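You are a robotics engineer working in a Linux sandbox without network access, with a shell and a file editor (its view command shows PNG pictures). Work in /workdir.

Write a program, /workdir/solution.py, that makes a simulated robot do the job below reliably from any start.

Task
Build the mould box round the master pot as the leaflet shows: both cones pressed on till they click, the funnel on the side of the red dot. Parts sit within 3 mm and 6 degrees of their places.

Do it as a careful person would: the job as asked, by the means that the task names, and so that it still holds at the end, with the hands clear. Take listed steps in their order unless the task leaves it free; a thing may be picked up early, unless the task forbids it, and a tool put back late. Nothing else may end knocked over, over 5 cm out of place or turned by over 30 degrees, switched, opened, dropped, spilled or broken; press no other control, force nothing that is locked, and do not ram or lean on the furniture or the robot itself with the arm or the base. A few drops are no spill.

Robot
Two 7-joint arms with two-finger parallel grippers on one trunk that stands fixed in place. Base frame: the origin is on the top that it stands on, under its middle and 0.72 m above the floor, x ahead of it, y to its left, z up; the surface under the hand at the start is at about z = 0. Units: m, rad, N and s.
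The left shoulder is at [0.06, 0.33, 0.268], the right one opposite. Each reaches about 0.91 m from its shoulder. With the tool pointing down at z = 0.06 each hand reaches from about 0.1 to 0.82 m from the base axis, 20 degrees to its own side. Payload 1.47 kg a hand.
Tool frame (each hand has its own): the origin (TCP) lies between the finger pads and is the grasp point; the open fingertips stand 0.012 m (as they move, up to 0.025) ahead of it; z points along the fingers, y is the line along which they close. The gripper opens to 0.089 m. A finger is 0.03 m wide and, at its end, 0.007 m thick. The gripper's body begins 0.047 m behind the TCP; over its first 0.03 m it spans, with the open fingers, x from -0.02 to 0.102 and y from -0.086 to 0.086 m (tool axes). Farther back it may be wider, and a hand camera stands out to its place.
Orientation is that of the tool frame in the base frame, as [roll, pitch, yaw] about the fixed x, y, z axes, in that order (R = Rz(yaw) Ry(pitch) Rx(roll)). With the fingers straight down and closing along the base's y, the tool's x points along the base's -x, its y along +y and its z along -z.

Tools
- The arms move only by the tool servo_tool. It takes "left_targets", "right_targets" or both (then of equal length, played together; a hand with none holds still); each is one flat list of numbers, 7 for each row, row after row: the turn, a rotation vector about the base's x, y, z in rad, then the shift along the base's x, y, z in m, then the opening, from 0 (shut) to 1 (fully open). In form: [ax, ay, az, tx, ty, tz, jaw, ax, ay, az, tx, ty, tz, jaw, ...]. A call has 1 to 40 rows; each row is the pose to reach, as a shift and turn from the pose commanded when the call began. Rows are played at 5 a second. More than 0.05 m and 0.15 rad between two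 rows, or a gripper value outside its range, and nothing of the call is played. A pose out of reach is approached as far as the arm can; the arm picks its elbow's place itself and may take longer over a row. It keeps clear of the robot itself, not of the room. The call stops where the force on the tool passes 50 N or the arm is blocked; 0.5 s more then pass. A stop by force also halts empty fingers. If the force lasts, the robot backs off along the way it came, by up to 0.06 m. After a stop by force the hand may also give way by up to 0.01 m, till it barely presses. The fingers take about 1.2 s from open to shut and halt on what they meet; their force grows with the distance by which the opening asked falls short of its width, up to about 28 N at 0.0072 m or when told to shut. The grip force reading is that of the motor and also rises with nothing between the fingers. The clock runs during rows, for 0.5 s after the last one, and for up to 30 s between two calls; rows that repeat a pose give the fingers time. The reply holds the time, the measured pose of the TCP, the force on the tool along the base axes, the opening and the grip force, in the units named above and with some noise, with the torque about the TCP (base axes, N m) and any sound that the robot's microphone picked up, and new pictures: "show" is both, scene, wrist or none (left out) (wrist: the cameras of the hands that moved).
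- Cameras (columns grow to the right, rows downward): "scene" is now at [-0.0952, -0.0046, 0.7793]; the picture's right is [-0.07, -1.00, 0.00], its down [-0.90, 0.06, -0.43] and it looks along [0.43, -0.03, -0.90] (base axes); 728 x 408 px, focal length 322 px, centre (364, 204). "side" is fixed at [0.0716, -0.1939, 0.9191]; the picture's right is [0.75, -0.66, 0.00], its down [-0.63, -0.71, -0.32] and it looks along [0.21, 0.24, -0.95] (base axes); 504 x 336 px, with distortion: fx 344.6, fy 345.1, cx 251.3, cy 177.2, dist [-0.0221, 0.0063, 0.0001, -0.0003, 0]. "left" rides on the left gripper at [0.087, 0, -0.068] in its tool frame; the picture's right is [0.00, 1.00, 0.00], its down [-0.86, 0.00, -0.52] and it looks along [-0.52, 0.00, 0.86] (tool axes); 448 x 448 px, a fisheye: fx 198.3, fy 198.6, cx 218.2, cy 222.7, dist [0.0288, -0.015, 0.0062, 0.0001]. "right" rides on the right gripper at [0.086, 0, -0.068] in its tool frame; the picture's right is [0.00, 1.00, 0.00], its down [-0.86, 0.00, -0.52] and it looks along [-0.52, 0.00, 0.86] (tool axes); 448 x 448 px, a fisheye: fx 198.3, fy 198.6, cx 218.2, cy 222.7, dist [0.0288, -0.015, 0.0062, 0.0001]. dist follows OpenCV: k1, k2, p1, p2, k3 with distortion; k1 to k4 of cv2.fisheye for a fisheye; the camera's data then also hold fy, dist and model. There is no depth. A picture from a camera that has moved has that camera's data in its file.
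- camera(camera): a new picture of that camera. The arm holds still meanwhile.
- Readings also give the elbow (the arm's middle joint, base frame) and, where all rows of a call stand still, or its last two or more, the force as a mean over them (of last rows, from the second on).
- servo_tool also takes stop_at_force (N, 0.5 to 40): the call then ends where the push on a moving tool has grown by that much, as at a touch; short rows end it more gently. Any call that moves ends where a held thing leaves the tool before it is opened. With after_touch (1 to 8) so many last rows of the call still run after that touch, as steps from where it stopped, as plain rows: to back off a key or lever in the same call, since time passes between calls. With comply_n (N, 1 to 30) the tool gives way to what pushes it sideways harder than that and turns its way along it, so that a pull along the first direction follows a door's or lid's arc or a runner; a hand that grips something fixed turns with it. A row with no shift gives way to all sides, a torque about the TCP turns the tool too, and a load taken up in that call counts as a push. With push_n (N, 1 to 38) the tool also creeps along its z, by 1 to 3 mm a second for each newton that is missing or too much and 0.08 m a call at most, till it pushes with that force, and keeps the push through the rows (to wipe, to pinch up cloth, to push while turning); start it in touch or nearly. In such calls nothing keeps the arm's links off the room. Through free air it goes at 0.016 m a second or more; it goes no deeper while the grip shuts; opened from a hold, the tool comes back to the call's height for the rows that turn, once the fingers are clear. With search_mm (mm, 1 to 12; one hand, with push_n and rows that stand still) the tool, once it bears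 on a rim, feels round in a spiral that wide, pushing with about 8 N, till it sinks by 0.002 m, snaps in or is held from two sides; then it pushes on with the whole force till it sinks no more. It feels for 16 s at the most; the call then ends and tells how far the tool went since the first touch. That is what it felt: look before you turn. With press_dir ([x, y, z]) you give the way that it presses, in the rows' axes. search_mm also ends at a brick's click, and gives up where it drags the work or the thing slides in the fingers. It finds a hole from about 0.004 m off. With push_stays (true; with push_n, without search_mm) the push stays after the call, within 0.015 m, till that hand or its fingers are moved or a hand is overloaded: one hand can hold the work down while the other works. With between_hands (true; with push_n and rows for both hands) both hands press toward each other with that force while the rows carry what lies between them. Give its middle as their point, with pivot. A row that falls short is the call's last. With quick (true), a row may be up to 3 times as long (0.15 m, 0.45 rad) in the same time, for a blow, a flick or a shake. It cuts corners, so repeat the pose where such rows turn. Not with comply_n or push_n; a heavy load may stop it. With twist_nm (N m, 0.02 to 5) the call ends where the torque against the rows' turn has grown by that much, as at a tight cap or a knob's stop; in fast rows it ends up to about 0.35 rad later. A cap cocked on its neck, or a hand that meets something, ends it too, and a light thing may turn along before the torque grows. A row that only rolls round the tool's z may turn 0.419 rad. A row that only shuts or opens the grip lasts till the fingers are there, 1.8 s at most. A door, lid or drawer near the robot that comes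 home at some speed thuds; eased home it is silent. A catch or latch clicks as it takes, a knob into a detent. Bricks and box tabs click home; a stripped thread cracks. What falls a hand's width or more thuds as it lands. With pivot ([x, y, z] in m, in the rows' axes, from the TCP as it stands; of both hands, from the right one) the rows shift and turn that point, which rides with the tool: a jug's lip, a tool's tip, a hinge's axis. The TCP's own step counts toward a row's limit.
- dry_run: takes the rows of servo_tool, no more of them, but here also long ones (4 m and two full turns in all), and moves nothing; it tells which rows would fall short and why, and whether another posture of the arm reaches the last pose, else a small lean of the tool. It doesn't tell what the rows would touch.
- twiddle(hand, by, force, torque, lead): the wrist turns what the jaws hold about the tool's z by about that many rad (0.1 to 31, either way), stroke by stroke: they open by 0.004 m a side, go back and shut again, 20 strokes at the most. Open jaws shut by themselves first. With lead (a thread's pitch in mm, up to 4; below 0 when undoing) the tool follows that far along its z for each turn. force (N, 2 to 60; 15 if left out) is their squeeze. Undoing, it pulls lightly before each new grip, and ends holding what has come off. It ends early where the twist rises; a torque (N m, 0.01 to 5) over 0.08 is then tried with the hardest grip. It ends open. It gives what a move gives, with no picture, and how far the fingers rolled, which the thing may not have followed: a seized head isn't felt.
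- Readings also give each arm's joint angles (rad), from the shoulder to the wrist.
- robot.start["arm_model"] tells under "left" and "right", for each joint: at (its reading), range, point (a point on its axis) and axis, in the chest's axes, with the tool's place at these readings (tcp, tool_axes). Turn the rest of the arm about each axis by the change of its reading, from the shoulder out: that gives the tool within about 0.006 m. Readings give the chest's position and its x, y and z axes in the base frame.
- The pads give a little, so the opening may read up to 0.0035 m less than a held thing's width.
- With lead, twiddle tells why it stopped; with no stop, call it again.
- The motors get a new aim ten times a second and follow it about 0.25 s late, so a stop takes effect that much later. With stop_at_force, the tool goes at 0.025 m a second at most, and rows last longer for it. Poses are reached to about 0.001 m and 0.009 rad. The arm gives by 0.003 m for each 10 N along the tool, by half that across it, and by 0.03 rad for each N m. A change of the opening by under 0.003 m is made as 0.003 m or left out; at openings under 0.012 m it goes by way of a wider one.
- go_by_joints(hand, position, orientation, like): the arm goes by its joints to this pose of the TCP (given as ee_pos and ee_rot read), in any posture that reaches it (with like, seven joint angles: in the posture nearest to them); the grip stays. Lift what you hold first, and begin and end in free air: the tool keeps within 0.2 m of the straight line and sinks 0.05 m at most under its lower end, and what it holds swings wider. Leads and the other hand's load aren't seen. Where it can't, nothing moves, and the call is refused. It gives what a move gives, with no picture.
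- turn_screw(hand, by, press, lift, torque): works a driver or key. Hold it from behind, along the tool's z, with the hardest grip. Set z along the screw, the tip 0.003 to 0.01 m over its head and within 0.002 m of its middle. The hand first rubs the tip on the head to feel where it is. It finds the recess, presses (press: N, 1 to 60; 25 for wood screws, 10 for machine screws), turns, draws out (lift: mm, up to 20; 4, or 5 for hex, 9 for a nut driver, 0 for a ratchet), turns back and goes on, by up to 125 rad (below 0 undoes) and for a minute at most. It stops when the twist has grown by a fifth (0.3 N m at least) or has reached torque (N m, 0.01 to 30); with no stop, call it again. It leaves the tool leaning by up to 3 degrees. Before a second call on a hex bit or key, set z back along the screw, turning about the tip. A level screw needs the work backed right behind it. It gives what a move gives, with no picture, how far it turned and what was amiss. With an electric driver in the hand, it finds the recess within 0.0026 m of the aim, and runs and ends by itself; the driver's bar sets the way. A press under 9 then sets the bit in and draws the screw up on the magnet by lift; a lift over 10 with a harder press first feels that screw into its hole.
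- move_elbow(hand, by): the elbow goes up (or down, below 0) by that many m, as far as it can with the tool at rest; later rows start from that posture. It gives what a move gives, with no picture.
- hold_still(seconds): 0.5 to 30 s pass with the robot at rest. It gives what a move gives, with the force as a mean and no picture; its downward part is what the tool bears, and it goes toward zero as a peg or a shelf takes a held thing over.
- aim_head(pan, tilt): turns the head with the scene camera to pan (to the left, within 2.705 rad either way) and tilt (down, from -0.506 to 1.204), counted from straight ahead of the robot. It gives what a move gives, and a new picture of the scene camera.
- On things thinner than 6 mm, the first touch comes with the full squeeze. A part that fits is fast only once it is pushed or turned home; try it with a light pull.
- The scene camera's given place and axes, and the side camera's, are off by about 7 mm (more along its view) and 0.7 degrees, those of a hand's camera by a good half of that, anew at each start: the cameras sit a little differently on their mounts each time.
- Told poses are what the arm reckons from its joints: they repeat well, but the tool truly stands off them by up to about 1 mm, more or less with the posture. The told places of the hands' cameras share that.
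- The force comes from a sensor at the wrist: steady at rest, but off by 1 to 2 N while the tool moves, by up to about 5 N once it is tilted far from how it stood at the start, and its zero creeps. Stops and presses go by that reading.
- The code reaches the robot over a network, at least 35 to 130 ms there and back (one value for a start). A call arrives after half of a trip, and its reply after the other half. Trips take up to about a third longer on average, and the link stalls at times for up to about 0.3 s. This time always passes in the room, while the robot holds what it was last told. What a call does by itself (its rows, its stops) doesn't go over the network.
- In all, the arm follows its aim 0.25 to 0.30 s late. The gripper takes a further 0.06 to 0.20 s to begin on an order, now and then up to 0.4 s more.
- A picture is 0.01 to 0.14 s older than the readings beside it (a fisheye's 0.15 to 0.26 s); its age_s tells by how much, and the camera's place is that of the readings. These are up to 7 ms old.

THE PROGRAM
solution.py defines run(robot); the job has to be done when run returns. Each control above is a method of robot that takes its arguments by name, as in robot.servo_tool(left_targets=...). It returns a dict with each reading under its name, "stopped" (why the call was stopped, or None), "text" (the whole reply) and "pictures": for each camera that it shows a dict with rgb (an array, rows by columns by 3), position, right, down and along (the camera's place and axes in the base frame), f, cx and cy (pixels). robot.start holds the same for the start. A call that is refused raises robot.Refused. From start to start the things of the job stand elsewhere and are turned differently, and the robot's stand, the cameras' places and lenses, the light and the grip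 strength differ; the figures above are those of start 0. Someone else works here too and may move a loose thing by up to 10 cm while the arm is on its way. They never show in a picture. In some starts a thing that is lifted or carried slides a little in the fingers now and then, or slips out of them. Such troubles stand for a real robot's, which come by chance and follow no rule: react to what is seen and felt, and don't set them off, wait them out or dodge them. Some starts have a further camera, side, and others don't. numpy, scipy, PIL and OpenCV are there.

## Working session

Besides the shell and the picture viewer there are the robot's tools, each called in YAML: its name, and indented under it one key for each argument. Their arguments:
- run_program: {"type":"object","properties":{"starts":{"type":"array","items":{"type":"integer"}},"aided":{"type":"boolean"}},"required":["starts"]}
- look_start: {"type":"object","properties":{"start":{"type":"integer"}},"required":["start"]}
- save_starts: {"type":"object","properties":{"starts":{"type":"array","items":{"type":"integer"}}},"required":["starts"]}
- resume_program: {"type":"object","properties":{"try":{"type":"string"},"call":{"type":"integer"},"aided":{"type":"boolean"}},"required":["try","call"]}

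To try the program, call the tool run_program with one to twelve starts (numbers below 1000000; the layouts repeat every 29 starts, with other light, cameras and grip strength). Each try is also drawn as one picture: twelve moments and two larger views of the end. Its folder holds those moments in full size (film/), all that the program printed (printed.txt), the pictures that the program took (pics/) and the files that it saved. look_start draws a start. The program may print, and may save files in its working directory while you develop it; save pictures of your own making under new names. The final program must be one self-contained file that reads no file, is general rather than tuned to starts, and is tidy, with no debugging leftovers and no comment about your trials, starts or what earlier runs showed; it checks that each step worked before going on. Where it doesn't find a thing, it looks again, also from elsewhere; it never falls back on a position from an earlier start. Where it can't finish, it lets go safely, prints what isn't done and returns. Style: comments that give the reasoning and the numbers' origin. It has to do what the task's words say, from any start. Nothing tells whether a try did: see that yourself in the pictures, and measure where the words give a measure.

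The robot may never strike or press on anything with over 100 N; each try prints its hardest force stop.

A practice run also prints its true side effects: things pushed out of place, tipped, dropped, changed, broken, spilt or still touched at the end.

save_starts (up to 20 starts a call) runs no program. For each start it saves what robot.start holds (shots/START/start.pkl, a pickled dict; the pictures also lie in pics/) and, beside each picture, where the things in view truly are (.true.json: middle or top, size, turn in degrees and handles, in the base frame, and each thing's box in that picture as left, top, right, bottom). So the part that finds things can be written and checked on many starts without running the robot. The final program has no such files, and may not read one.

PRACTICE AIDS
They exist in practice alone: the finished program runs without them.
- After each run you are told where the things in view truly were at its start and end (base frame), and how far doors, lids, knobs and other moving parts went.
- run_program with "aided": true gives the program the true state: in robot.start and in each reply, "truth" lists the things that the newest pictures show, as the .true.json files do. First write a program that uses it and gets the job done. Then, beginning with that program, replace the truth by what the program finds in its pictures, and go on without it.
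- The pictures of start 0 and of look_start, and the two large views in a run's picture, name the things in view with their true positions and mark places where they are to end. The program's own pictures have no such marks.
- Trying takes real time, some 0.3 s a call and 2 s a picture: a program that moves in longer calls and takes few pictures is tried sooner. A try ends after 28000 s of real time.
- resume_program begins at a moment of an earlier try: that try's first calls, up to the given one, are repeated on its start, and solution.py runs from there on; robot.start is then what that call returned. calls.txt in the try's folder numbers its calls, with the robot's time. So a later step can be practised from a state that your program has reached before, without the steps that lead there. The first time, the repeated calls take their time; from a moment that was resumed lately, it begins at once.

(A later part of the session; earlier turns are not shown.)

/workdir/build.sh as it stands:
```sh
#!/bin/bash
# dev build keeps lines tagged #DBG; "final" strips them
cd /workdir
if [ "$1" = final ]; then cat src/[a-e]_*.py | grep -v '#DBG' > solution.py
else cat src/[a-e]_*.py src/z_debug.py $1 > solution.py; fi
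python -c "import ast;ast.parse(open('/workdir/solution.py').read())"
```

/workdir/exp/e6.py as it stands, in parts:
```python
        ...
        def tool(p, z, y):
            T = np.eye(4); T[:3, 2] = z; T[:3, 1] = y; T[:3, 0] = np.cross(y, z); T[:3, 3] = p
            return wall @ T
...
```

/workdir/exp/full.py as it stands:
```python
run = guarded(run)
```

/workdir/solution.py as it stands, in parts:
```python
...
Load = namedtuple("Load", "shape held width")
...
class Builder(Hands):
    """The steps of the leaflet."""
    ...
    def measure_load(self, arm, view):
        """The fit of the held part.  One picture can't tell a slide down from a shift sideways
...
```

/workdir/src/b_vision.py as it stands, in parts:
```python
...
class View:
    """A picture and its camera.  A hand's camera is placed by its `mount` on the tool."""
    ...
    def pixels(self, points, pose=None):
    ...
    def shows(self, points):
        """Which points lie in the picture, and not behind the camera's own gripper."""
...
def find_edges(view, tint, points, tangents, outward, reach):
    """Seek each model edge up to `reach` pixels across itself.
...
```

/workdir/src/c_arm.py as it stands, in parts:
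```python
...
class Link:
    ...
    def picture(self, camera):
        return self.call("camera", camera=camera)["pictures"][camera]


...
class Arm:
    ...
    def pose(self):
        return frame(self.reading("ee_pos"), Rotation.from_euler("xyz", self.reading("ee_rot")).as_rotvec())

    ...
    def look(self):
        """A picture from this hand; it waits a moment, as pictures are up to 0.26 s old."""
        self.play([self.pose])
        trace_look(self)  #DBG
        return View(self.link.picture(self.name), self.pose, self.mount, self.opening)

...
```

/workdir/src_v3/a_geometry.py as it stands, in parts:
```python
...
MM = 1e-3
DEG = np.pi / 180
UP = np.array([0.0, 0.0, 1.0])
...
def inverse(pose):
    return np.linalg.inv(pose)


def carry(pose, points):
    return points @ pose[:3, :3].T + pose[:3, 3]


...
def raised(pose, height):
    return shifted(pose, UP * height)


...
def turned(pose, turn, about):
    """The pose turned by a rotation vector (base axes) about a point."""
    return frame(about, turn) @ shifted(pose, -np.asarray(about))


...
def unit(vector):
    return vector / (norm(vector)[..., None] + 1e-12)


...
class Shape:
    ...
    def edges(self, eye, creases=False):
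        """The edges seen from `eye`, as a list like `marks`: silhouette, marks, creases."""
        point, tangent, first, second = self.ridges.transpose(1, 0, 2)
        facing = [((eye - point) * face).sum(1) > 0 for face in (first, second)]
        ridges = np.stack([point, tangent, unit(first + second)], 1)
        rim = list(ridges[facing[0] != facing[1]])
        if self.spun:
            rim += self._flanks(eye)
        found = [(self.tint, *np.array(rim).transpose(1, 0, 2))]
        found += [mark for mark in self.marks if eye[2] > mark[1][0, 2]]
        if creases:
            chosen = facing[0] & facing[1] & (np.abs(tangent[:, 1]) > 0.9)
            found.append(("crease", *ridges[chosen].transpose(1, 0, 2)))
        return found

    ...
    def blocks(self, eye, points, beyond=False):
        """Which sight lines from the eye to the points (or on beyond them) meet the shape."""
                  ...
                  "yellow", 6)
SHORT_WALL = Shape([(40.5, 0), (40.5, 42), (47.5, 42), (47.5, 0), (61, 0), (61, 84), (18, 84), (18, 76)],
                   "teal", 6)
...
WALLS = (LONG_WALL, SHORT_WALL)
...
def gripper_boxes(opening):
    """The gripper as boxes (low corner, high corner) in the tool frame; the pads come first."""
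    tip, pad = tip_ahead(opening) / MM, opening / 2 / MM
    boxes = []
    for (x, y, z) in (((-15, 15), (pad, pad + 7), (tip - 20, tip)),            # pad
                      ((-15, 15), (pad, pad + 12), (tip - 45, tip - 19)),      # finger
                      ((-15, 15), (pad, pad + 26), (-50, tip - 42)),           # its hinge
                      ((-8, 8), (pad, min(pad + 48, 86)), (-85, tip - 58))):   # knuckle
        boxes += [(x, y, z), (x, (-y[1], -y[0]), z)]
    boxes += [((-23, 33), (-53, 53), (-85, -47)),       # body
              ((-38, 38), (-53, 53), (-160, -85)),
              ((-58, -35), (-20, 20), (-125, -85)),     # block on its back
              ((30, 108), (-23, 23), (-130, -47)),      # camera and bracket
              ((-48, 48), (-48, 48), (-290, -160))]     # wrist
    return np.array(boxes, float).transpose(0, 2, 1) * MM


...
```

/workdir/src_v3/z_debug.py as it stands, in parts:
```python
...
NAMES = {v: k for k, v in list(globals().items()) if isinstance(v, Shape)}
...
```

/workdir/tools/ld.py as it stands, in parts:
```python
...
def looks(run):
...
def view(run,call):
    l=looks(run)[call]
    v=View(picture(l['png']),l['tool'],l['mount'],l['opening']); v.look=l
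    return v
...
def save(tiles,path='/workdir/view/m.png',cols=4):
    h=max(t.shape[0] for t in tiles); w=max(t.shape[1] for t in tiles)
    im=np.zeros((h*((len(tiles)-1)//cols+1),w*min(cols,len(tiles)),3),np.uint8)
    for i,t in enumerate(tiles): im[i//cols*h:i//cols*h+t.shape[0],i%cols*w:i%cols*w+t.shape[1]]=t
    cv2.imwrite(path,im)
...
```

View /workdir/view/m.png

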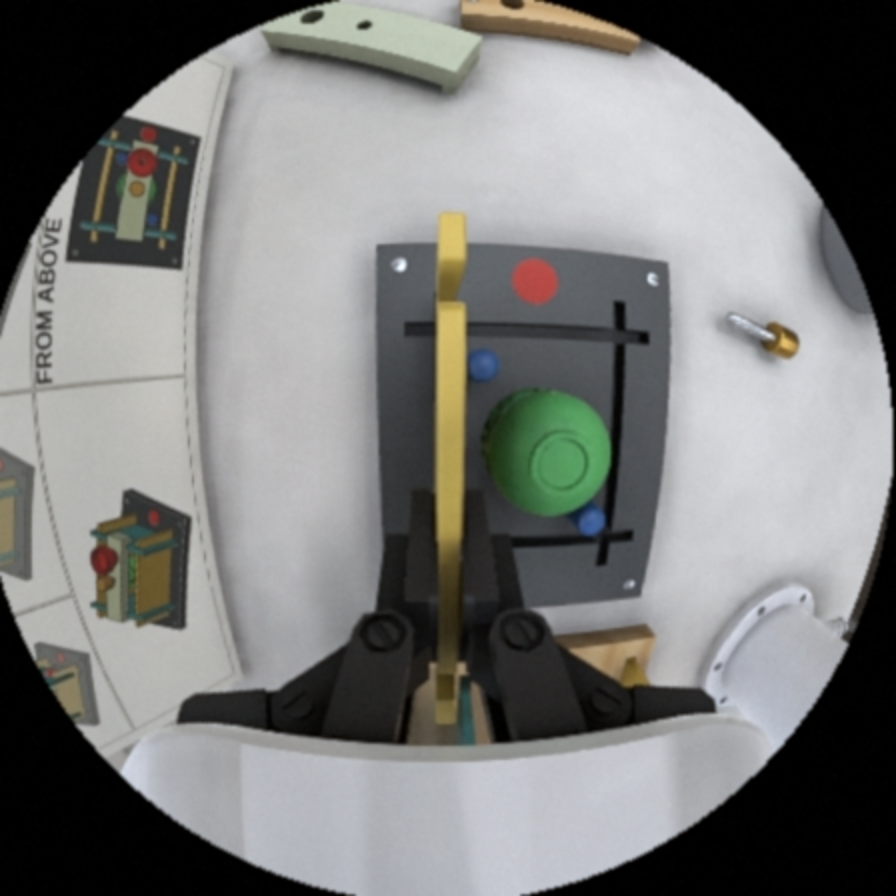

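```bash
cd /workdir && cat > tools/heldset.py <<'EOF'
from tools.ld import *
def cases(runs, shapes):
    out=[]
    for d in sorted(sum((glob.glob(f'/workdir/runs/{r}_start*') for r in runs),[])):
        run=os.path.basename(d); last=None
        for c,l in looks(run).items():
            if l['load'] and l['load'][0] in shapes:
                if last is None:
                    v=View(picture(l['png']),l['tool'],l['mount'],l['opening']); v.look=l; v.name=f'{run[:3]}/{run[9:]}:{c}'
                    out.append(v)
                last=c
            else: last=None
    return out
EOF
cat > /tmp/a.py <<'EOF'
from tools.heldset import *
import collections
S_=collections.defaultdict(list)
old=S.gripper_boxes
def boxes(o):
    b=old(o).copy(); b[6,0,1]+=.005; b[7,1,1]-=.005; return b
S.gripper_boxes=boxes
for v in cases(['028','029','030'],WALLS):
    shape,held,w=v.look['load']; pose=v.tool@held
    tilt=round(np.arctan2(v.tool[2,0],-v.tool[2,2])/DEG)
    eye=carry(inverse(pose),v.eye); sg=np.sign(eye[0]) if abs(eye[0])>1e-3 else 1
    sg=np.sign(held[0,0])
    row=[]
    for tint,p,t,o in shape.edges(eye,True):
        k=(np.abs(t[:,1])>.9)&(np.abs(p[:,1])<1e-4)
        for q,tt,oo in zip(p[k],t[k],o[k]):
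            P=carry(pose,q[None])
            if not v.shows(P)[0] or shape.blocks(eye,(q+unit(eye-q)*MM)[None])[0]: continue
            name='crease' if tint=='crease' or shape.blocks(eye,(q+oo*.0005)[None],beyond=True)[0] else tint
            pix,ac,f=find_edges(v,name,P,tt[None]@pose[:3,:3].T,oo[None]@pose[:3,:3].T,3)
            row.append((q[0]*sg,q[2],name[0], (pix-v.pixels(P))[0,1] if f[0] else np.nan))
    row.sort()
    print(f'{v.name:12} {NAMES[shape][0]} t{tilt:3} e{eye[0]*sg*1000:3.0f}',' '.join(f'{x*1000:.0f}/{z*1000:.0f}{n}:{e:.1f}' for x,z,n,e in row))
EOF
python /tmp/a.py | sort -k2,2 -k3,4 | cut -c1-190
```

```text
028/2:242    L t  0 e 60 -70/84y:-1.2 -58/84c:0.2 -56/80c:-1.1 -48/84c:-0.1 48/84c:-0.6 50/80c:-0.8 56/80c:-0.9 58/84c:3.4 70/84y:-0.4
028/4:367    L t  0 e 85 -70/84y:-0.0 -58/84c:0.4 -56/80c:-0.3 -48/84c:-0.2 48/84c:1.0 50/80c:-0.9 58/84c:0.8 70/0y:0.2 70/84c:0.9
028/4:396    L t  0 e 57 -70/84y:-0.4 -58/84c:0.4 -56/80c:-3.6 -48/84c:-2.2 48/84c:1.5 50/80c:1.9 56/80c:0.7 58/84c:-1.1 70/84y:1.2
029/5:242    L t  0 e 81 -70/84y:-0.4 -58/84c:0.3 -56/80c:0.0 -48/84c:-0.0 48/84c:0.1 50/80c:1.1 58/84c:-1.9 70/0y:-0.2 70/84c:0.3
029/5:272    L t  0 e 82 -70/84y:-0.2 -58/84c:0.4 -56/80c:0.2 -48/84c:0.1 48/84c:0.6 50/80c:-1.3 58/84c:0.4 70/0y:-0.0 70/84c:0.3
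028/2:286    L t-15 e132 -70/84y:0.6 -58/84c:-0.0 -48/84c:2.0 48/84c:0.2 50/80c:nan 58/84c:nan 70/0y:0.9 70/84c:-0.3
028/2:321    S t  0 e 88 -61/84t:-0.2 -18/84c:0.9 18/84c:-3.1 61/0t:1.5 61/84c:-0.6
028/2:354    S t  0 e 77 -61/84t:0.0 -18/84c:1.4 18/84c:-2.4 61/0t:1.1 61/84c:0.5
028/4:425    S t  0 e 84 -61/84t:0.1 -18/84c:1.6 18/84c:-2.5 61/0t:0.3 61/84c:-1.1
028/4:459    S t  0 e 88 -18/84c:1.7 18/84c:-1.8 61/0t:0.9 61/84c:-1.0
029/5:301    S t  0 e 82 -61/84t:-0.6 -18/84c:0.9 18/84c:nan 61/0t:-1.3 61/84c:-3.5
029/5:330    S t  0 e 82 -61/84t:0.8 -18/84c:1.5 18/84c:-2.9 61/0t:-0.8 61/84c:-0.2
029/11:231   L t  0 e 90 -70/84y:-0.2 -58/84c:0.1 -56/80c:-0.4 -48/84c:-0.5 48/84c:-2.0 50/80c:-0.5 58/84c:-3.6 70/0y:-0.9 70/84c:-2.2
029/11:260   L t  0 e 89 -70/84y:0.4 -58/84c:0.6 -56/80c:0.1 -48/84c:0.1 48/84c:-0.9 50/80c:2.0 58/84c:-2.5 70/0y:0.2 70/84c:-1.2
029/18:395   L t  0 e 92 -70/84y:0.2 -58/84c:0.7 -56/80c:-0.1 -48/84c:0.1 48/84c:-1.5 50/80c:1.8 58/84c:-3.0 70/0y:-0.9 70/84c:-2.0
029/25:211   L t  0 e 84 -70/84y:0.3 -58/84c:1.0 -56/80c:0.3 -48/84c:0.1 48/84c:0.3 50/80c:1.3 58/84c:-0.5 70/0y:-0.0 70/84c:0.3
029/26:245   L t  0 e 88 -70/84y:-0.1 -58/84c:-0.1 -56/80c:-0.5 -48/84c:-0.5 48/84c:-0.6 50/80c:0.2 58/84c:-1.5 70/0y:-0.4 70/84c:-0.8
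029/26:274   L t  0 e 88 -70/84y:-0.3 -58/84c:-0.3 -56/80c:-0.3 -48/84c:-0.4 48/84c:-0.3 50/80c:1.4 58/84c:-1.2 70/0y:-0.4 70/84c:0.5
030/67:217   L t  0 e 89 -70/84y:-0.6 -58/84c:0.3 -56/80c:-0.1 -48/84c:0.0 48/84c:0.5 50/80c:-1.4 58/84c:-1.6 70/0y:-0.3 70/84c:0.3
030/67:247   L t  0 e 89 -70/84y:-0.3 -58/84c:-0.1 -56/80c:-0.4 -48/84c:-0.4 48/84c:-0.7 50/80c:0.5 58/84c:-2.0 70/0y:-0.6 70/84c:-0.6
030/70:280   L t  0 e 83 -70/84y:nan -58/84c:-1.5 -48/84c:3.7 48/84c:nan 50/80c:1.7 58/84c:0.7 70/0y:-0.9 70/84c:-3.3
030/70:309   L t  0 e 54 -70/84y:-0.8 -58/84c:-0.3 -56/80c:-2.3 -48/84c:-1.5 48/84c:0.8 50/80c:0.2 56/80c:0.2 58/84c:-2.1 70/84y:0.5
030/71:196   L t  0 e 91 -56/80c:-0.8 -48/84c:-0.1 48/84c:-1.0 50/80c:-0.2 58/84c:-1.0 70/0y:-0.3 70/84c:-0.5
030/71:226   L t  0 e 92 -56/80c:-0.8 -48/84c:-0.1 48/84c:-1.1 50/80c:2.0 58/84c:-1.7 70/0y:-0.7 70/84c:0.0
030/74:194   L t  0 e 67 -70/84y:0.2 -58/84c:0.8 -56/80c:-0.7 -48/84c:0.7 48/84c:1.9 50/80c:2.7 56/80c:0.7 58/84c:-1.1 70/84y:0.6
030/74:223   L t  0 e 40 -70/84y:nan -58/84c:2.8 -56/80c:-2.7 -48/84c:0.8 48/84c:-1.4 50/80c:1.5 56/80c:-2.6 58/84c:0.3 70/84y:2.0
030/82:204   L t  0 e 86 -70/84y:-0.3 -58/84c:0.4 -56/80c:0.0 -48/84c:0.2 48/84c:0.8 50/80c:0.0 58/84c:-0.2 70/0y:0.1 70/84c:0.7
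030/82:234   L t  0 e114 -48/84c:0.2 48/84c:2.1 50/80c:1.5 58/84c:-0.8 70/0y:0.7 70/84c:-0.2
028/18:291   L t 20 e 42 -56/80c:1.4 -48/84c:-3.1 48/84c:-2.3 50/80c:0.2 56/80c:-0.4 58/84c:-0.4 70/84y:0.9
029/18:281   L t 20 e 42 -58/84c:-1.8 -56/80c:-0.3 -48/84c:-3.3 48/84c:0.7 50/80c:-0.3 56/80c:-0.5 58/84c:-0.1 70/84y:2.6
029/23:236   L t 20 e -3 -70/84y:nan -58/84c:1.1 -56/80c:nan -48/84c:-1.0 48/84c:0.4 56/80c:-1.0 58/84c:-0.3 70/84y:0.6
030/65:192   L t 20 e 27 -70/84y:-0.6 -58/84c:1.5 -56/80c:nan -48/84c:-1.0 48/84c:-3.0 50/80c:-1.9 56/80c:-2.7 58/84c:-2.0 70/84y:-0.9
030/68:212   L t 20 e 35 -58/84c:1.0 -56/80c:-2.4 -48/84c:-0.5 48/84c:0.8 50/80c:-1.4 56/80c:-1.6 58/84c:-2.1 70/84y:-0.0
030/68:342   L t 20 e 35 -58/84c:0.9 -56/80c:-1.1 -48/84c:-0.6 48/84c:-1.9 50/80c:0.0 56/80c:-0.8 58/84c:-0.6 70/84y:1.0
030/68:491   L t 20 e 23 -70/84y:-0.3 -58/84c:0.9 -56/80c:3.4 -48/84c:-0.8 48/84c:-0.8 50/80c:-0.1 56/80c:-1.8 58/84c:-0.2 70/84y:1.7
030/73:230   L t 20 e 31 -70/84y:-1.8 -58/84c:1.0 -56/80c:1.1 -48/84c:-1.0 48/84c:-0.6 50/80c:0.9 56/80c:-1.2 58/84c:0.0 70/84y:1.1
029/23:309   L t 60 e-75 -70/0y:nan -70/84c:0.7 -58/84c:-1.5 -56/80c:0.0 -50/80c:-0.3 -48/84c:-0.2 48/84c:0.5 56/80c:3.2 58/84c:-0.1 70/84y:-0.1
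029/25:281   L t-19 e118 -70/84y:nan -58/84c:1.0 -48/84c:0.8 48/84c:-1.4 50/80c:nan 58/84c:nan 70/0y:-0.9 70/84c:nan
030/68:522   L t-30 e163 -70/84y:0.1 -58/84c:-0.2 -48/84c:0.3 48/84c:0.5 58/84c:2.3 70/0y:2.5 70/84c:0.3
030/73:275   L t-30 e163 -70/84y:0.2 -58/84c:0.7 -48/84c:0.9 48/84c:-1.8 58/84c:-1.0 70/0y:2.1 70/84c:0.1
030/65:230   L t-30 e170 -70/84y:-0.0 -58/84c:0.1 -48/84c:0.5 48/84c:0.6 58/84c:-2.0 70/0y:2.2 70/84c:-0.3
028/18:325   L t-30 e171 -70/84y:0.8 -58/84c:1.2 -48/84c:1.8 48/84c:0.6 58/84c:2.9 70/0y:2.4 70/84c:0.3
029/18:314   L t-30 e171 -70/84y:-0.0 -58/84c:-1.2 -48/84c:-0.6 48/84c:1.5 58/84c:0.6 70/0y:nan 70/84c:-1.0
028/18:359   S t  0 e 86 -18/84c:-3.7 18/84c:1.1 61/0t:-0.3 61/84c:nan
028/18:388   S t  0 e 86 -18/84c:-3.7 18/84c:nan 61/0t:-0.3 61/84c:-3.6
029/11:325   S t  0 e 88 -61/84t:0.1 -18/84c:0.9 18/84c:-3.2 61/0t:0.4 61/84c:-1.7
029/11:363   S t  0 e 89 -61/84t:0.0 -18/84c:1.3 18/84c:-3.0 61/0t:0.0 61/84c:-2.3
029/18:424   S t  0 e 92 -61/84t:0.1 -18/84c:1.6 18/84c:-2.0 61/0t:0.7 61/84c:1.3
029/18:453   S t  0 e 91 -18/84c:1.6 18/84c:-2.9 61/0t:0.6 61/84c:-0.2
029/23:342   S t  0 e 88 -61/84t:0.3 -18/84c:1.3 18/84c:-3.3 61/0t:0.3 61/84c:-2.0
029/23:371   S t  0 e 88 -61/84t:-0.0 -18/84c:1.2 18/84c:-3.6 61/0t:-0.4 61/84c:-0.9
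029/25:310   S t  0 e 82 -61/84t:0.8 -18/84c:2.4 18/84c:-2.4 61/0t:1.0 61/84c:0.1
029/25:339   S t  0 e 83 -61/84t:0.6 -18/84c:2.0 18/84c:-3.4 61/0t:0.5 61/84c:-1.6
029/26:303   S t  0 e 89 -61/84t:-0.1 -18/84c:1.3 18/84c:-3.0 61/0t:0.1 61/84c:-2.1
029/26:332   S t  0 e 87 -61/84t:-0.1 -18/84c:1.3 18/84c:-3.1 61/0t:0.1 61/84c:0.6
030/65:259   S t  0 e 90 -61/84t:0.4 -18/84c:1.9 18/84c:-2.8 61/0t:0.9 61/84c:0.9
030/65:289   S t  0 e 89 -61/84t:-0.1 -18/84c:1.0 18/84c:-2.5 61/0t:0.6 61/84c:-1.3
030/67:277   S t  0 e 89 -61/84t:0.4 -18/84c:1.4 18/84c:-3.0 61/0t:-0.8 61/84c:-0.4
030/67:307   S t  0 e 89 -61/84t:0.1 -18/84c:1.1 18/84c:-2.9 61/0t:-0.1 61/84c:1.0
030/68:552   S t  0 e 81 -61/84t:0.1 -18/84c:1.1 18/84c:nan 61/0t:-0.1 61/84c:-2.5
030/68:581   S t  0 e 82 -61/84t:0.5 -18/84c:1.6 18/84c:-2.4 61/0t:0.6 61/84c:-1.2
030/70:338   S t  0 e 82 -61/84t:0.9 -18/84c:1.8 18/84c:-2.6 61/0t:0.8 61/84c:-1.1
030/70:371   S t  0 e 88 -18/84c:2.2 18/84c:-1.7 61/0t:1.0 61/84c:-0.1
030/71:255   S t  0 e 91 -18/84c:1.8 18/84c:-2.1 61/0t:0.9 61/84c:-0.2
030/71:284   S t  0 e 91 -18/84c:1.2 18/84c:-3.4 61/0t:0.6 61/84c:0.3
030/73:305   S t  0 e 85 -61/84t:0.8 -18/84c:2.2 18/84c:-1.9 61/0t:1.0 61/84c:-0.6
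030/74:252   S t  0 e 95 -18/84c:1.2 18/84c:-2.5 61/0t:-0.4 61/84c:-2.2
030/74:282   S t  0 e 82 -61/84t:2.0 -18/84c:-0.7 18/84c:2.2 61/0t:3.4 61/84c:nan
030/82:264   S t  0 e 84 -61/84t:0.2 -18/84c:1.9 18/84c:-1.5 61/0t:1.0 61/84c:0.7
030/82:293   S t  0 e 86 -61/84t:0.7 -18/84c:2.2 18/84c:-2.0 61/0t:0.8 61/84c:-0.4
030/73:335   S t -1 e 85 -61/84t:0.6 -18/84c:1.7 18/84c:-3.4 61/0t:0.2 61/84c:-2.8
```

```bash
cd /workdir && cp solution.py /tmp/sol_old.py && python - <<'EOF'
from tools.edit import *
sub('a_geometry.py','((-8, 8), (pad, min(pad + 48, 86)), (-85, tip - 58))):   # knuckle','((-8, 8), (pad + 5, min(pad + 48, 86)), (-85, tip - 58))):   # knuckle')
sub('a_geometry.py','(61, 84), (18, 84), (18, 76)]','(61, 84), (19, 84), (18, 76)]')
sub('a_geometry.py','''        if creases:
            chosen = facing[0] & facing[1] & (np.abs(tangent[:, 1]) > 0.9)
            found.append(("crease", *ridges[chosen].transpose(1, 0, 2)))
''','''        if creases:     # the edges of slots in the top are rounded, and look sharp only from a slant
            chosen = ((np.abs(tangent[:, 1]) > 0.9) & (point[:, 2] == self.high[2])
                      & (np.abs(point[:, 0]) < self.high[0]) & (unit(eye - point)[:, 2] < 0.75))
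            found.append(("crease", *ridges[chosen].transpose(1, 0, 2)))
''')
EOF
./build.sh exp/full.py
cat > tools/heldtest.py <<'EOF'
from tools.heldset import *
S.trace_fit=lambda *a:None
class A: pass
res=[]
for v in cases(['028','029','030'],WALLS):
    shape,held,w=v.look['load']; pose=v.tool@held
    tilt=round(np.arctan2(v.tool[2,0],-v.tool[2,2])/DEG)
    row=[]
    for slide,pitch in ((0,0),(.004,0),(.009,0),(.006,.05),(.006,-.05)):
        arm=A(); arm.pose=v.tool
        pinch=carry(v.tool,UP*0.012)
        before=raised(turned(pose,v.tool[:3,1]*pitch,pinch),slide)
        arm.load=Load(shape,inverse(v.tool)@before,w)
        fit=Builder.measure_load(None,arm,v)
        c=np.array([[shape.high[0],0,0],[-shape.high[0],0,0]])
        e=(carry(inverse(pose)@fit.pose,c)-c)*1000
        row.append((e[:,0].mean(),e[:,2].mean(),(e[0,2]-e[1,2])/2,fit.merit))
    res.append(row)
    if len(sys.argv)>1 and (abs(np.array(row)[:,:3]).max()>float(sys.argv[1])):
        print(f'{v.name:12} {NAMES[shape][0]} t{tilt:3}',' | '.join('%4.1f %4.1f %4.1f %.2f'%r for r in row))
res=np.array(res)
print('median abs',np.round(np.median(abs(res),0),2).tolist()); print('90%',np.round(np.percentile(abs(res[...,:3]),90,axis=0),1).tolist())
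EOF
python tools/heldtest.py 2.5 2>&1 | tail -50
```

```text
028/18:291   L t 20 -0.2 -1.4 -0.2 0.70 | -0.5 -2.1 -0.4 0.73 |  0.8 -2.4  1.1 0.67 | -1.9 -1.6 -1.9 0.66 |  2.8  0.9  2.5 0.74
028/18:359   S t  0 -0.7 -3.3 -1.3 0.80 | -0.7 -3.3 -1.3 0.80 |  1.6  6.6 -0.6 0.69 | -0.5 -3.0 -1.4 0.81 | -0.9 -3.5 -1.3 0.79
028/18:388   S t  0 -0.5 -3.4 -0.9 0.85 | -0.5 -3.3 -0.9 0.85 |  2.4 10.8 -1.7 0.64 |  0.8  0.3  0.9 0.70 | -0.7 -3.6 -0.9 0.84
028/2:242    L t  0 -0.7  0.0 -0.5 0.71 |  3.1  3.2  2.8 0.65 |  2.5  3.5  2.3 0.65 |  1.2  4.3  1.2 0.65 |  3.3  3.0  3.0 0.64
028/2:286    L t-15 -0.8  0.3 -0.5 0.70 |  2.5  6.2 -0.6 0.66 |  5.6  8.7  2.5 0.58 |  5.4  5.5  5.5 0.58 |  2.5  6.2 -0.6 0.65
028/4:367    L t  0  0.0  0.1  0.0 0.74 | -0.7  5.1 -0.2 0.70 | -0.7  5.2 -0.3 0.71 | -0.8  5.2 -0.4 0.73 | -0.8  5.4 -0.2 0.70
028/4:396    L t  0  0.0  0.2 -0.3 0.73 | -0.0  0.2 -0.4 0.73 |  1.6  4.7  1.2 0.56 |  1.6  4.7  1.2 0.57 |  2.4  4.3  1.9 0.63
029/11:231   L t  0  0.6  0.2  0.1 0.74 |  0.6  0.2  0.2 0.74 |  2.3  9.5 -0.0 0.62 |  0.7  0.2  0.1 0.73 |  2.2  9.4 -0.3 0.60
029/11:260   L t  0 -0.1  0.2 -0.2 0.75 | -0.1  0.2 -0.2 0.75 |  0.7  5.3 -0.1 0.71 |  0.1  0.3 -0.2 0.75 |  1.5  9.5 -0.5 0.61
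029/18:281   L t 20  2.3 -3.5  2.3 0.70 |  4.6  4.9  2.5 0.70 |  1.8 -3.3  1.7 0.70 | -1.3 -2.8 -1.8 0.71 |  2.7 -3.3  2.6 0.78
029/18:314   L t-30 -2.3 -3.6 -3.7 0.46 |  1.7  3.8  3.6 0.58 |  2.7  4.7  4.6 0.47 |  1.9  4.0  4.1 0.56 |  1.4  4.6  4.6 0.49
029/18:395   L t  0  0.6  0.6 -0.0 0.78 |  1.6  5.8 -0.2 0.76 |  0.6  0.6  0.2 0.78 |  1.6  5.9  0.0 0.75 |  1.5  5.8 -0.3 0.76
029/23:236   L t 20  1.7  0.5  1.9 0.68 |  1.6  0.0  2.4 0.68 |  1.5  0.1  2.3 0.67 | -1.3 -2.4 -0.1 0.70 |  4.7  3.4  4.4 0.67
029/23:371   S t  0 -0.2  0.1  0.7 0.77 | -0.1 -0.0  0.7 0.77 | -2.2  8.6  1.3 0.57 | -0.3  0.1  0.7 0.77 |  0.1 -0.2  0.7 0.77
029/25:211   L t  0 -0.0  0.5  0.2 0.73 |  0.7  5.3  0.1 0.64 |  1.3  9.4  0.7 0.54 |  0.8  5.4  0.2 0.64 |  0.7  5.4  0.1 0.67
029/25:281   L t-19  1.8  2.4  0.3 0.59 |  1.9  2.4  0.3 0.59 |  3.6  3.8  3.2 0.55 |  3.8  4.1  3.0 0.56 |  1.2  1.6  0.6 0.58
029/26:245   L t  0 -0.5  0.1 -0.2 0.73 | -1.3  5.0  0.0 0.66 | -1.2  5.0 -0.2 0.65 | -1.3  5.0 -0.1 0.66 | -1.9  8.8  0.2 0.54
029/26:274   L t  0 -0.3 -0.1 -0.3 0.71 | -1.0  4.6  0.2 0.63 | -1.0  4.6  0.0 0.63 | -1.1  4.7  0.0 0.63 | -1.8  9.1  0.4 0.58
029/5:242    L t  0 -0.3  0.3 -0.5 0.74 | -0.9  5.0 -0.4 0.66 | -0.8  4.9 -0.4 0.66 | -0.9  5.0 -0.4 0.66 | -1.4  9.1 -0.5 0.56
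029/5:272    L t  0 -0.1  0.3 -0.5 0.72 | -0.7  5.1 -0.4 0.67 | -0.7  5.1 -0.5 0.67 | -0.8  5.1 -0.5 0.67 | -1.3  9.1 -0.6 0.58
030/65:192   L t 20 -0.8  0.7 -0.9 0.55 | -1.1  0.9 -1.5 0.55 | -1.0  0.8 -1.2 0.54 | -1.5  1.1 -2.0 0.55 |  5.7  8.2  3.5 0.63
030/65:230   L t-30 -4.0 -0.7 -0.9 0.64 | -1.7 -0.5 -0.9 0.62 | -1.1  0.3  0.1 0.69 | -1.4  0.2  0.3 0.68 | -3.2 -0.6 -0.9 0.63
030/67:217   L t  0 -0.4  0.4 -0.7 0.68 | -1.1  5.3 -0.2 0.66 | -1.0  5.3 -0.4 0.64 | -1.1  5.4 -0.3 0.65 | -1.8  9.4 -0.0 0.61
030/67:247   L t  0 -0.6  0.3 -0.6 0.73 | -1.3  5.2 -0.0 0.67 | -2.2  9.8  0.1 0.64 | -1.4  5.2 -0.1 0.67 | -2.1  9.7  0.3 0.65
030/68:212   L t 20 -0.8 -0.0 -1.2 0.60 | -0.8 -0.0 -1.2 0.60 | -4.8  6.9 -3.0 0.59 | -0.3  0.2 -0.6 0.60 | -6.3  6.6 -5.3 0.60
030/68:342   L t 20 -1.2 -0.4 -1.3 0.58 | -1.1 -0.3 -1.2 0.57 | -5.6  6.4 -3.8 0.66 | -0.6 -0.1 -0.5 0.56 | -1.8 -0.5 -2.1 0.57
030/68:491   L t 20 -0.2  0.1  0.6 0.61 | -0.2  0.1  0.6 0.61 | -6.0  6.4 -3.4 0.57 |  0.0  0.2  0.9 0.60 | -0.5  0.0  0.3 0.61
030/70:309   L t  0  0.2 -0.6  0.3 0.55 |  1.9  3.5  1.9 0.52 |  1.9  3.6  1.8 0.53 |  1.4  3.8  1.4 0.53 |  2.9  2.9  2.7 0.50
030/70:338   S t  0  0.6  0.3  0.8 0.79 |  0.6  0.3  0.8 0.79 | -1.2  7.1 -1.5 0.54 |  0.4  0.4  0.8 0.79 |  0.8  0.1  0.8 0.79
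030/71:196   L t  0 -0.0 -0.1  0.4 0.71 |  0.0 -0.2  0.4 0.70 |  0.0 -0.2  0.4 0.71 | -0.6  3.0  0.8 0.70 |  0.3 -0.4  0.5 0.70
030/71:226   L t  0 -0.6  0.3 -0.1 0.67 | -0.5  0.2 -0.1 0.67 | -0.5  0.2 -0.1 0.67 | -1.1  2.7  0.3 0.65 | -0.2 -0.0  0.0 0.66
030/73:230   L t 20 -2.1  1.0 -3.8 0.50 | -0.9 -0.1 -1.9 0.50 |  3.9  7.2  0.4 0.59 |  1.5  9.0 -0.6 0.59 |  4.7  6.9  1.5 0.56
030/73:275   L t-30 -2.8 -0.3 -0.7 0.62 | -2.0 -0.1 -0.8 0.60 |  1.1  1.4  1.2 0.55 | -0.1 -0.0 -0.7 0.60 | -2.5 -0.2 -0.7 0.62
030/74:194   L t  0 -0.7  1.0 -0.7 0.71 |  2.7  4.6  2.2 0.58 |  1.3  5.5  0.9 0.59 | -2.9  8.2 -3.1 0.55 |  3.2  4.3  2.6 0.58
030/74:223   L t  0  2.0  0.1  1.4 0.58 |  1.5  0.0  0.9 0.60 |  4.9  5.6  2.7 0.57 |  4.3  5.7  2.1 0.56 |  5.5  5.2  3.7 0.57
030/74:252   S t  0 -0.4  1.0  0.9 0.78 | -0.2  0.8  0.9 0.77 | -3.4 10.7 -1.2 0.65 | -0.5  1.0  0.9 0.78 |  0.0  0.6  0.8 0.77
030/74:282   S t  0  2.6  0.7  0.4 0.77 |  2.5  0.8  0.4 0.76 |  2.2  1.1  0.4 0.74 |  1.8  1.4  0.3 0.72 |  2.4  0.9  0.4 0.76
030/82:204   L t  0  0.1  0.3  0.5 0.70 |  0.7  5.3  0.2 0.69 |  0.7  5.3  0.3 0.69 |  0.2  0.5  0.7 0.71 |  1.4  9.6 -0.0 0.57
030/82:234   L t  0 -0.4  0.1  0.4 0.70 | -0.3  0.2  0.4 0.70 |  2.1  2.3  5.2 0.64 |  1.9  2.2  5.2 0.65 | -0.6  0.0  0.3 0.70
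median abs [[0.54, 0.31, 0.64, 0.73], [0.6, 0.53, 0.63, 0.7], [0.76, 1.02, 0.76, 0.69], [0.75, 0.96, 0.72, 0.7], [0.81, 0.58, 0.71, 0.7]]
90% [[1.9, 1.0, 1.3], [1.9, 5.1, 1.5], [3.4, 7.2, 2.5], [1.9, 5.2, 2.0], [3.2, 9.1, 2.6]]
```

```bash
cd /workdir && cat > /tmp/a.py <<'EOF'
from tools.ld import *
tiles=[]
for run,c in (('030_start65',230),('030_start68',522),('030_start82',234),('030_start67',217)):
    v=view(run,c)
    shape,held,w=v.look['load']
    pose=v.tool@held
    sg=np.sign(held[0,0])
    P=v.pixels(carry(pose,np.array([[sg*.07,y,z] for y in (-.003,.003) for z in (0,.002,.004,.084)])))
    im=bgr(v); lo=(P[0]-20).astype(int); sc=10
    t=cv2.resize(im[lo[1]:lo[1]+40,lo[0]:lo[0]+40],None,fx=sc,fy=sc,interpolation=cv2.INTER_CUBIC)
    t=np.clip(t*1.5,0,255).astype(np.uint8)
    for q in P: cv2.circle(t,tuple(int(a) for a in np.round((q-lo+.5)*sc-.5)),2,(255,0,255),-1)
    tiles.append(t)
# walls seen from the side in the finished/free state
v=view('029_start18',max(k for k in looks('029_start18') if k<378))
tiles.append(cv2.resize(bgr(v)[90:290,120:320],None,fx=2,fy=2,interpolation=cv2.INTER_CUBIC))
for k in sorted(k for k in looks('029_start18') if 355<k<378)[:3]:
    v=view('029_start18',k)
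    tiles.append(cv2.resize(bgr(v)[90:290,120:320],None,fx=2,fy=2,interpolation=cv2.INTER_CUBIC))
save(tiles)
EOF
python /tmp/a.py
```

```text
(no output)
```

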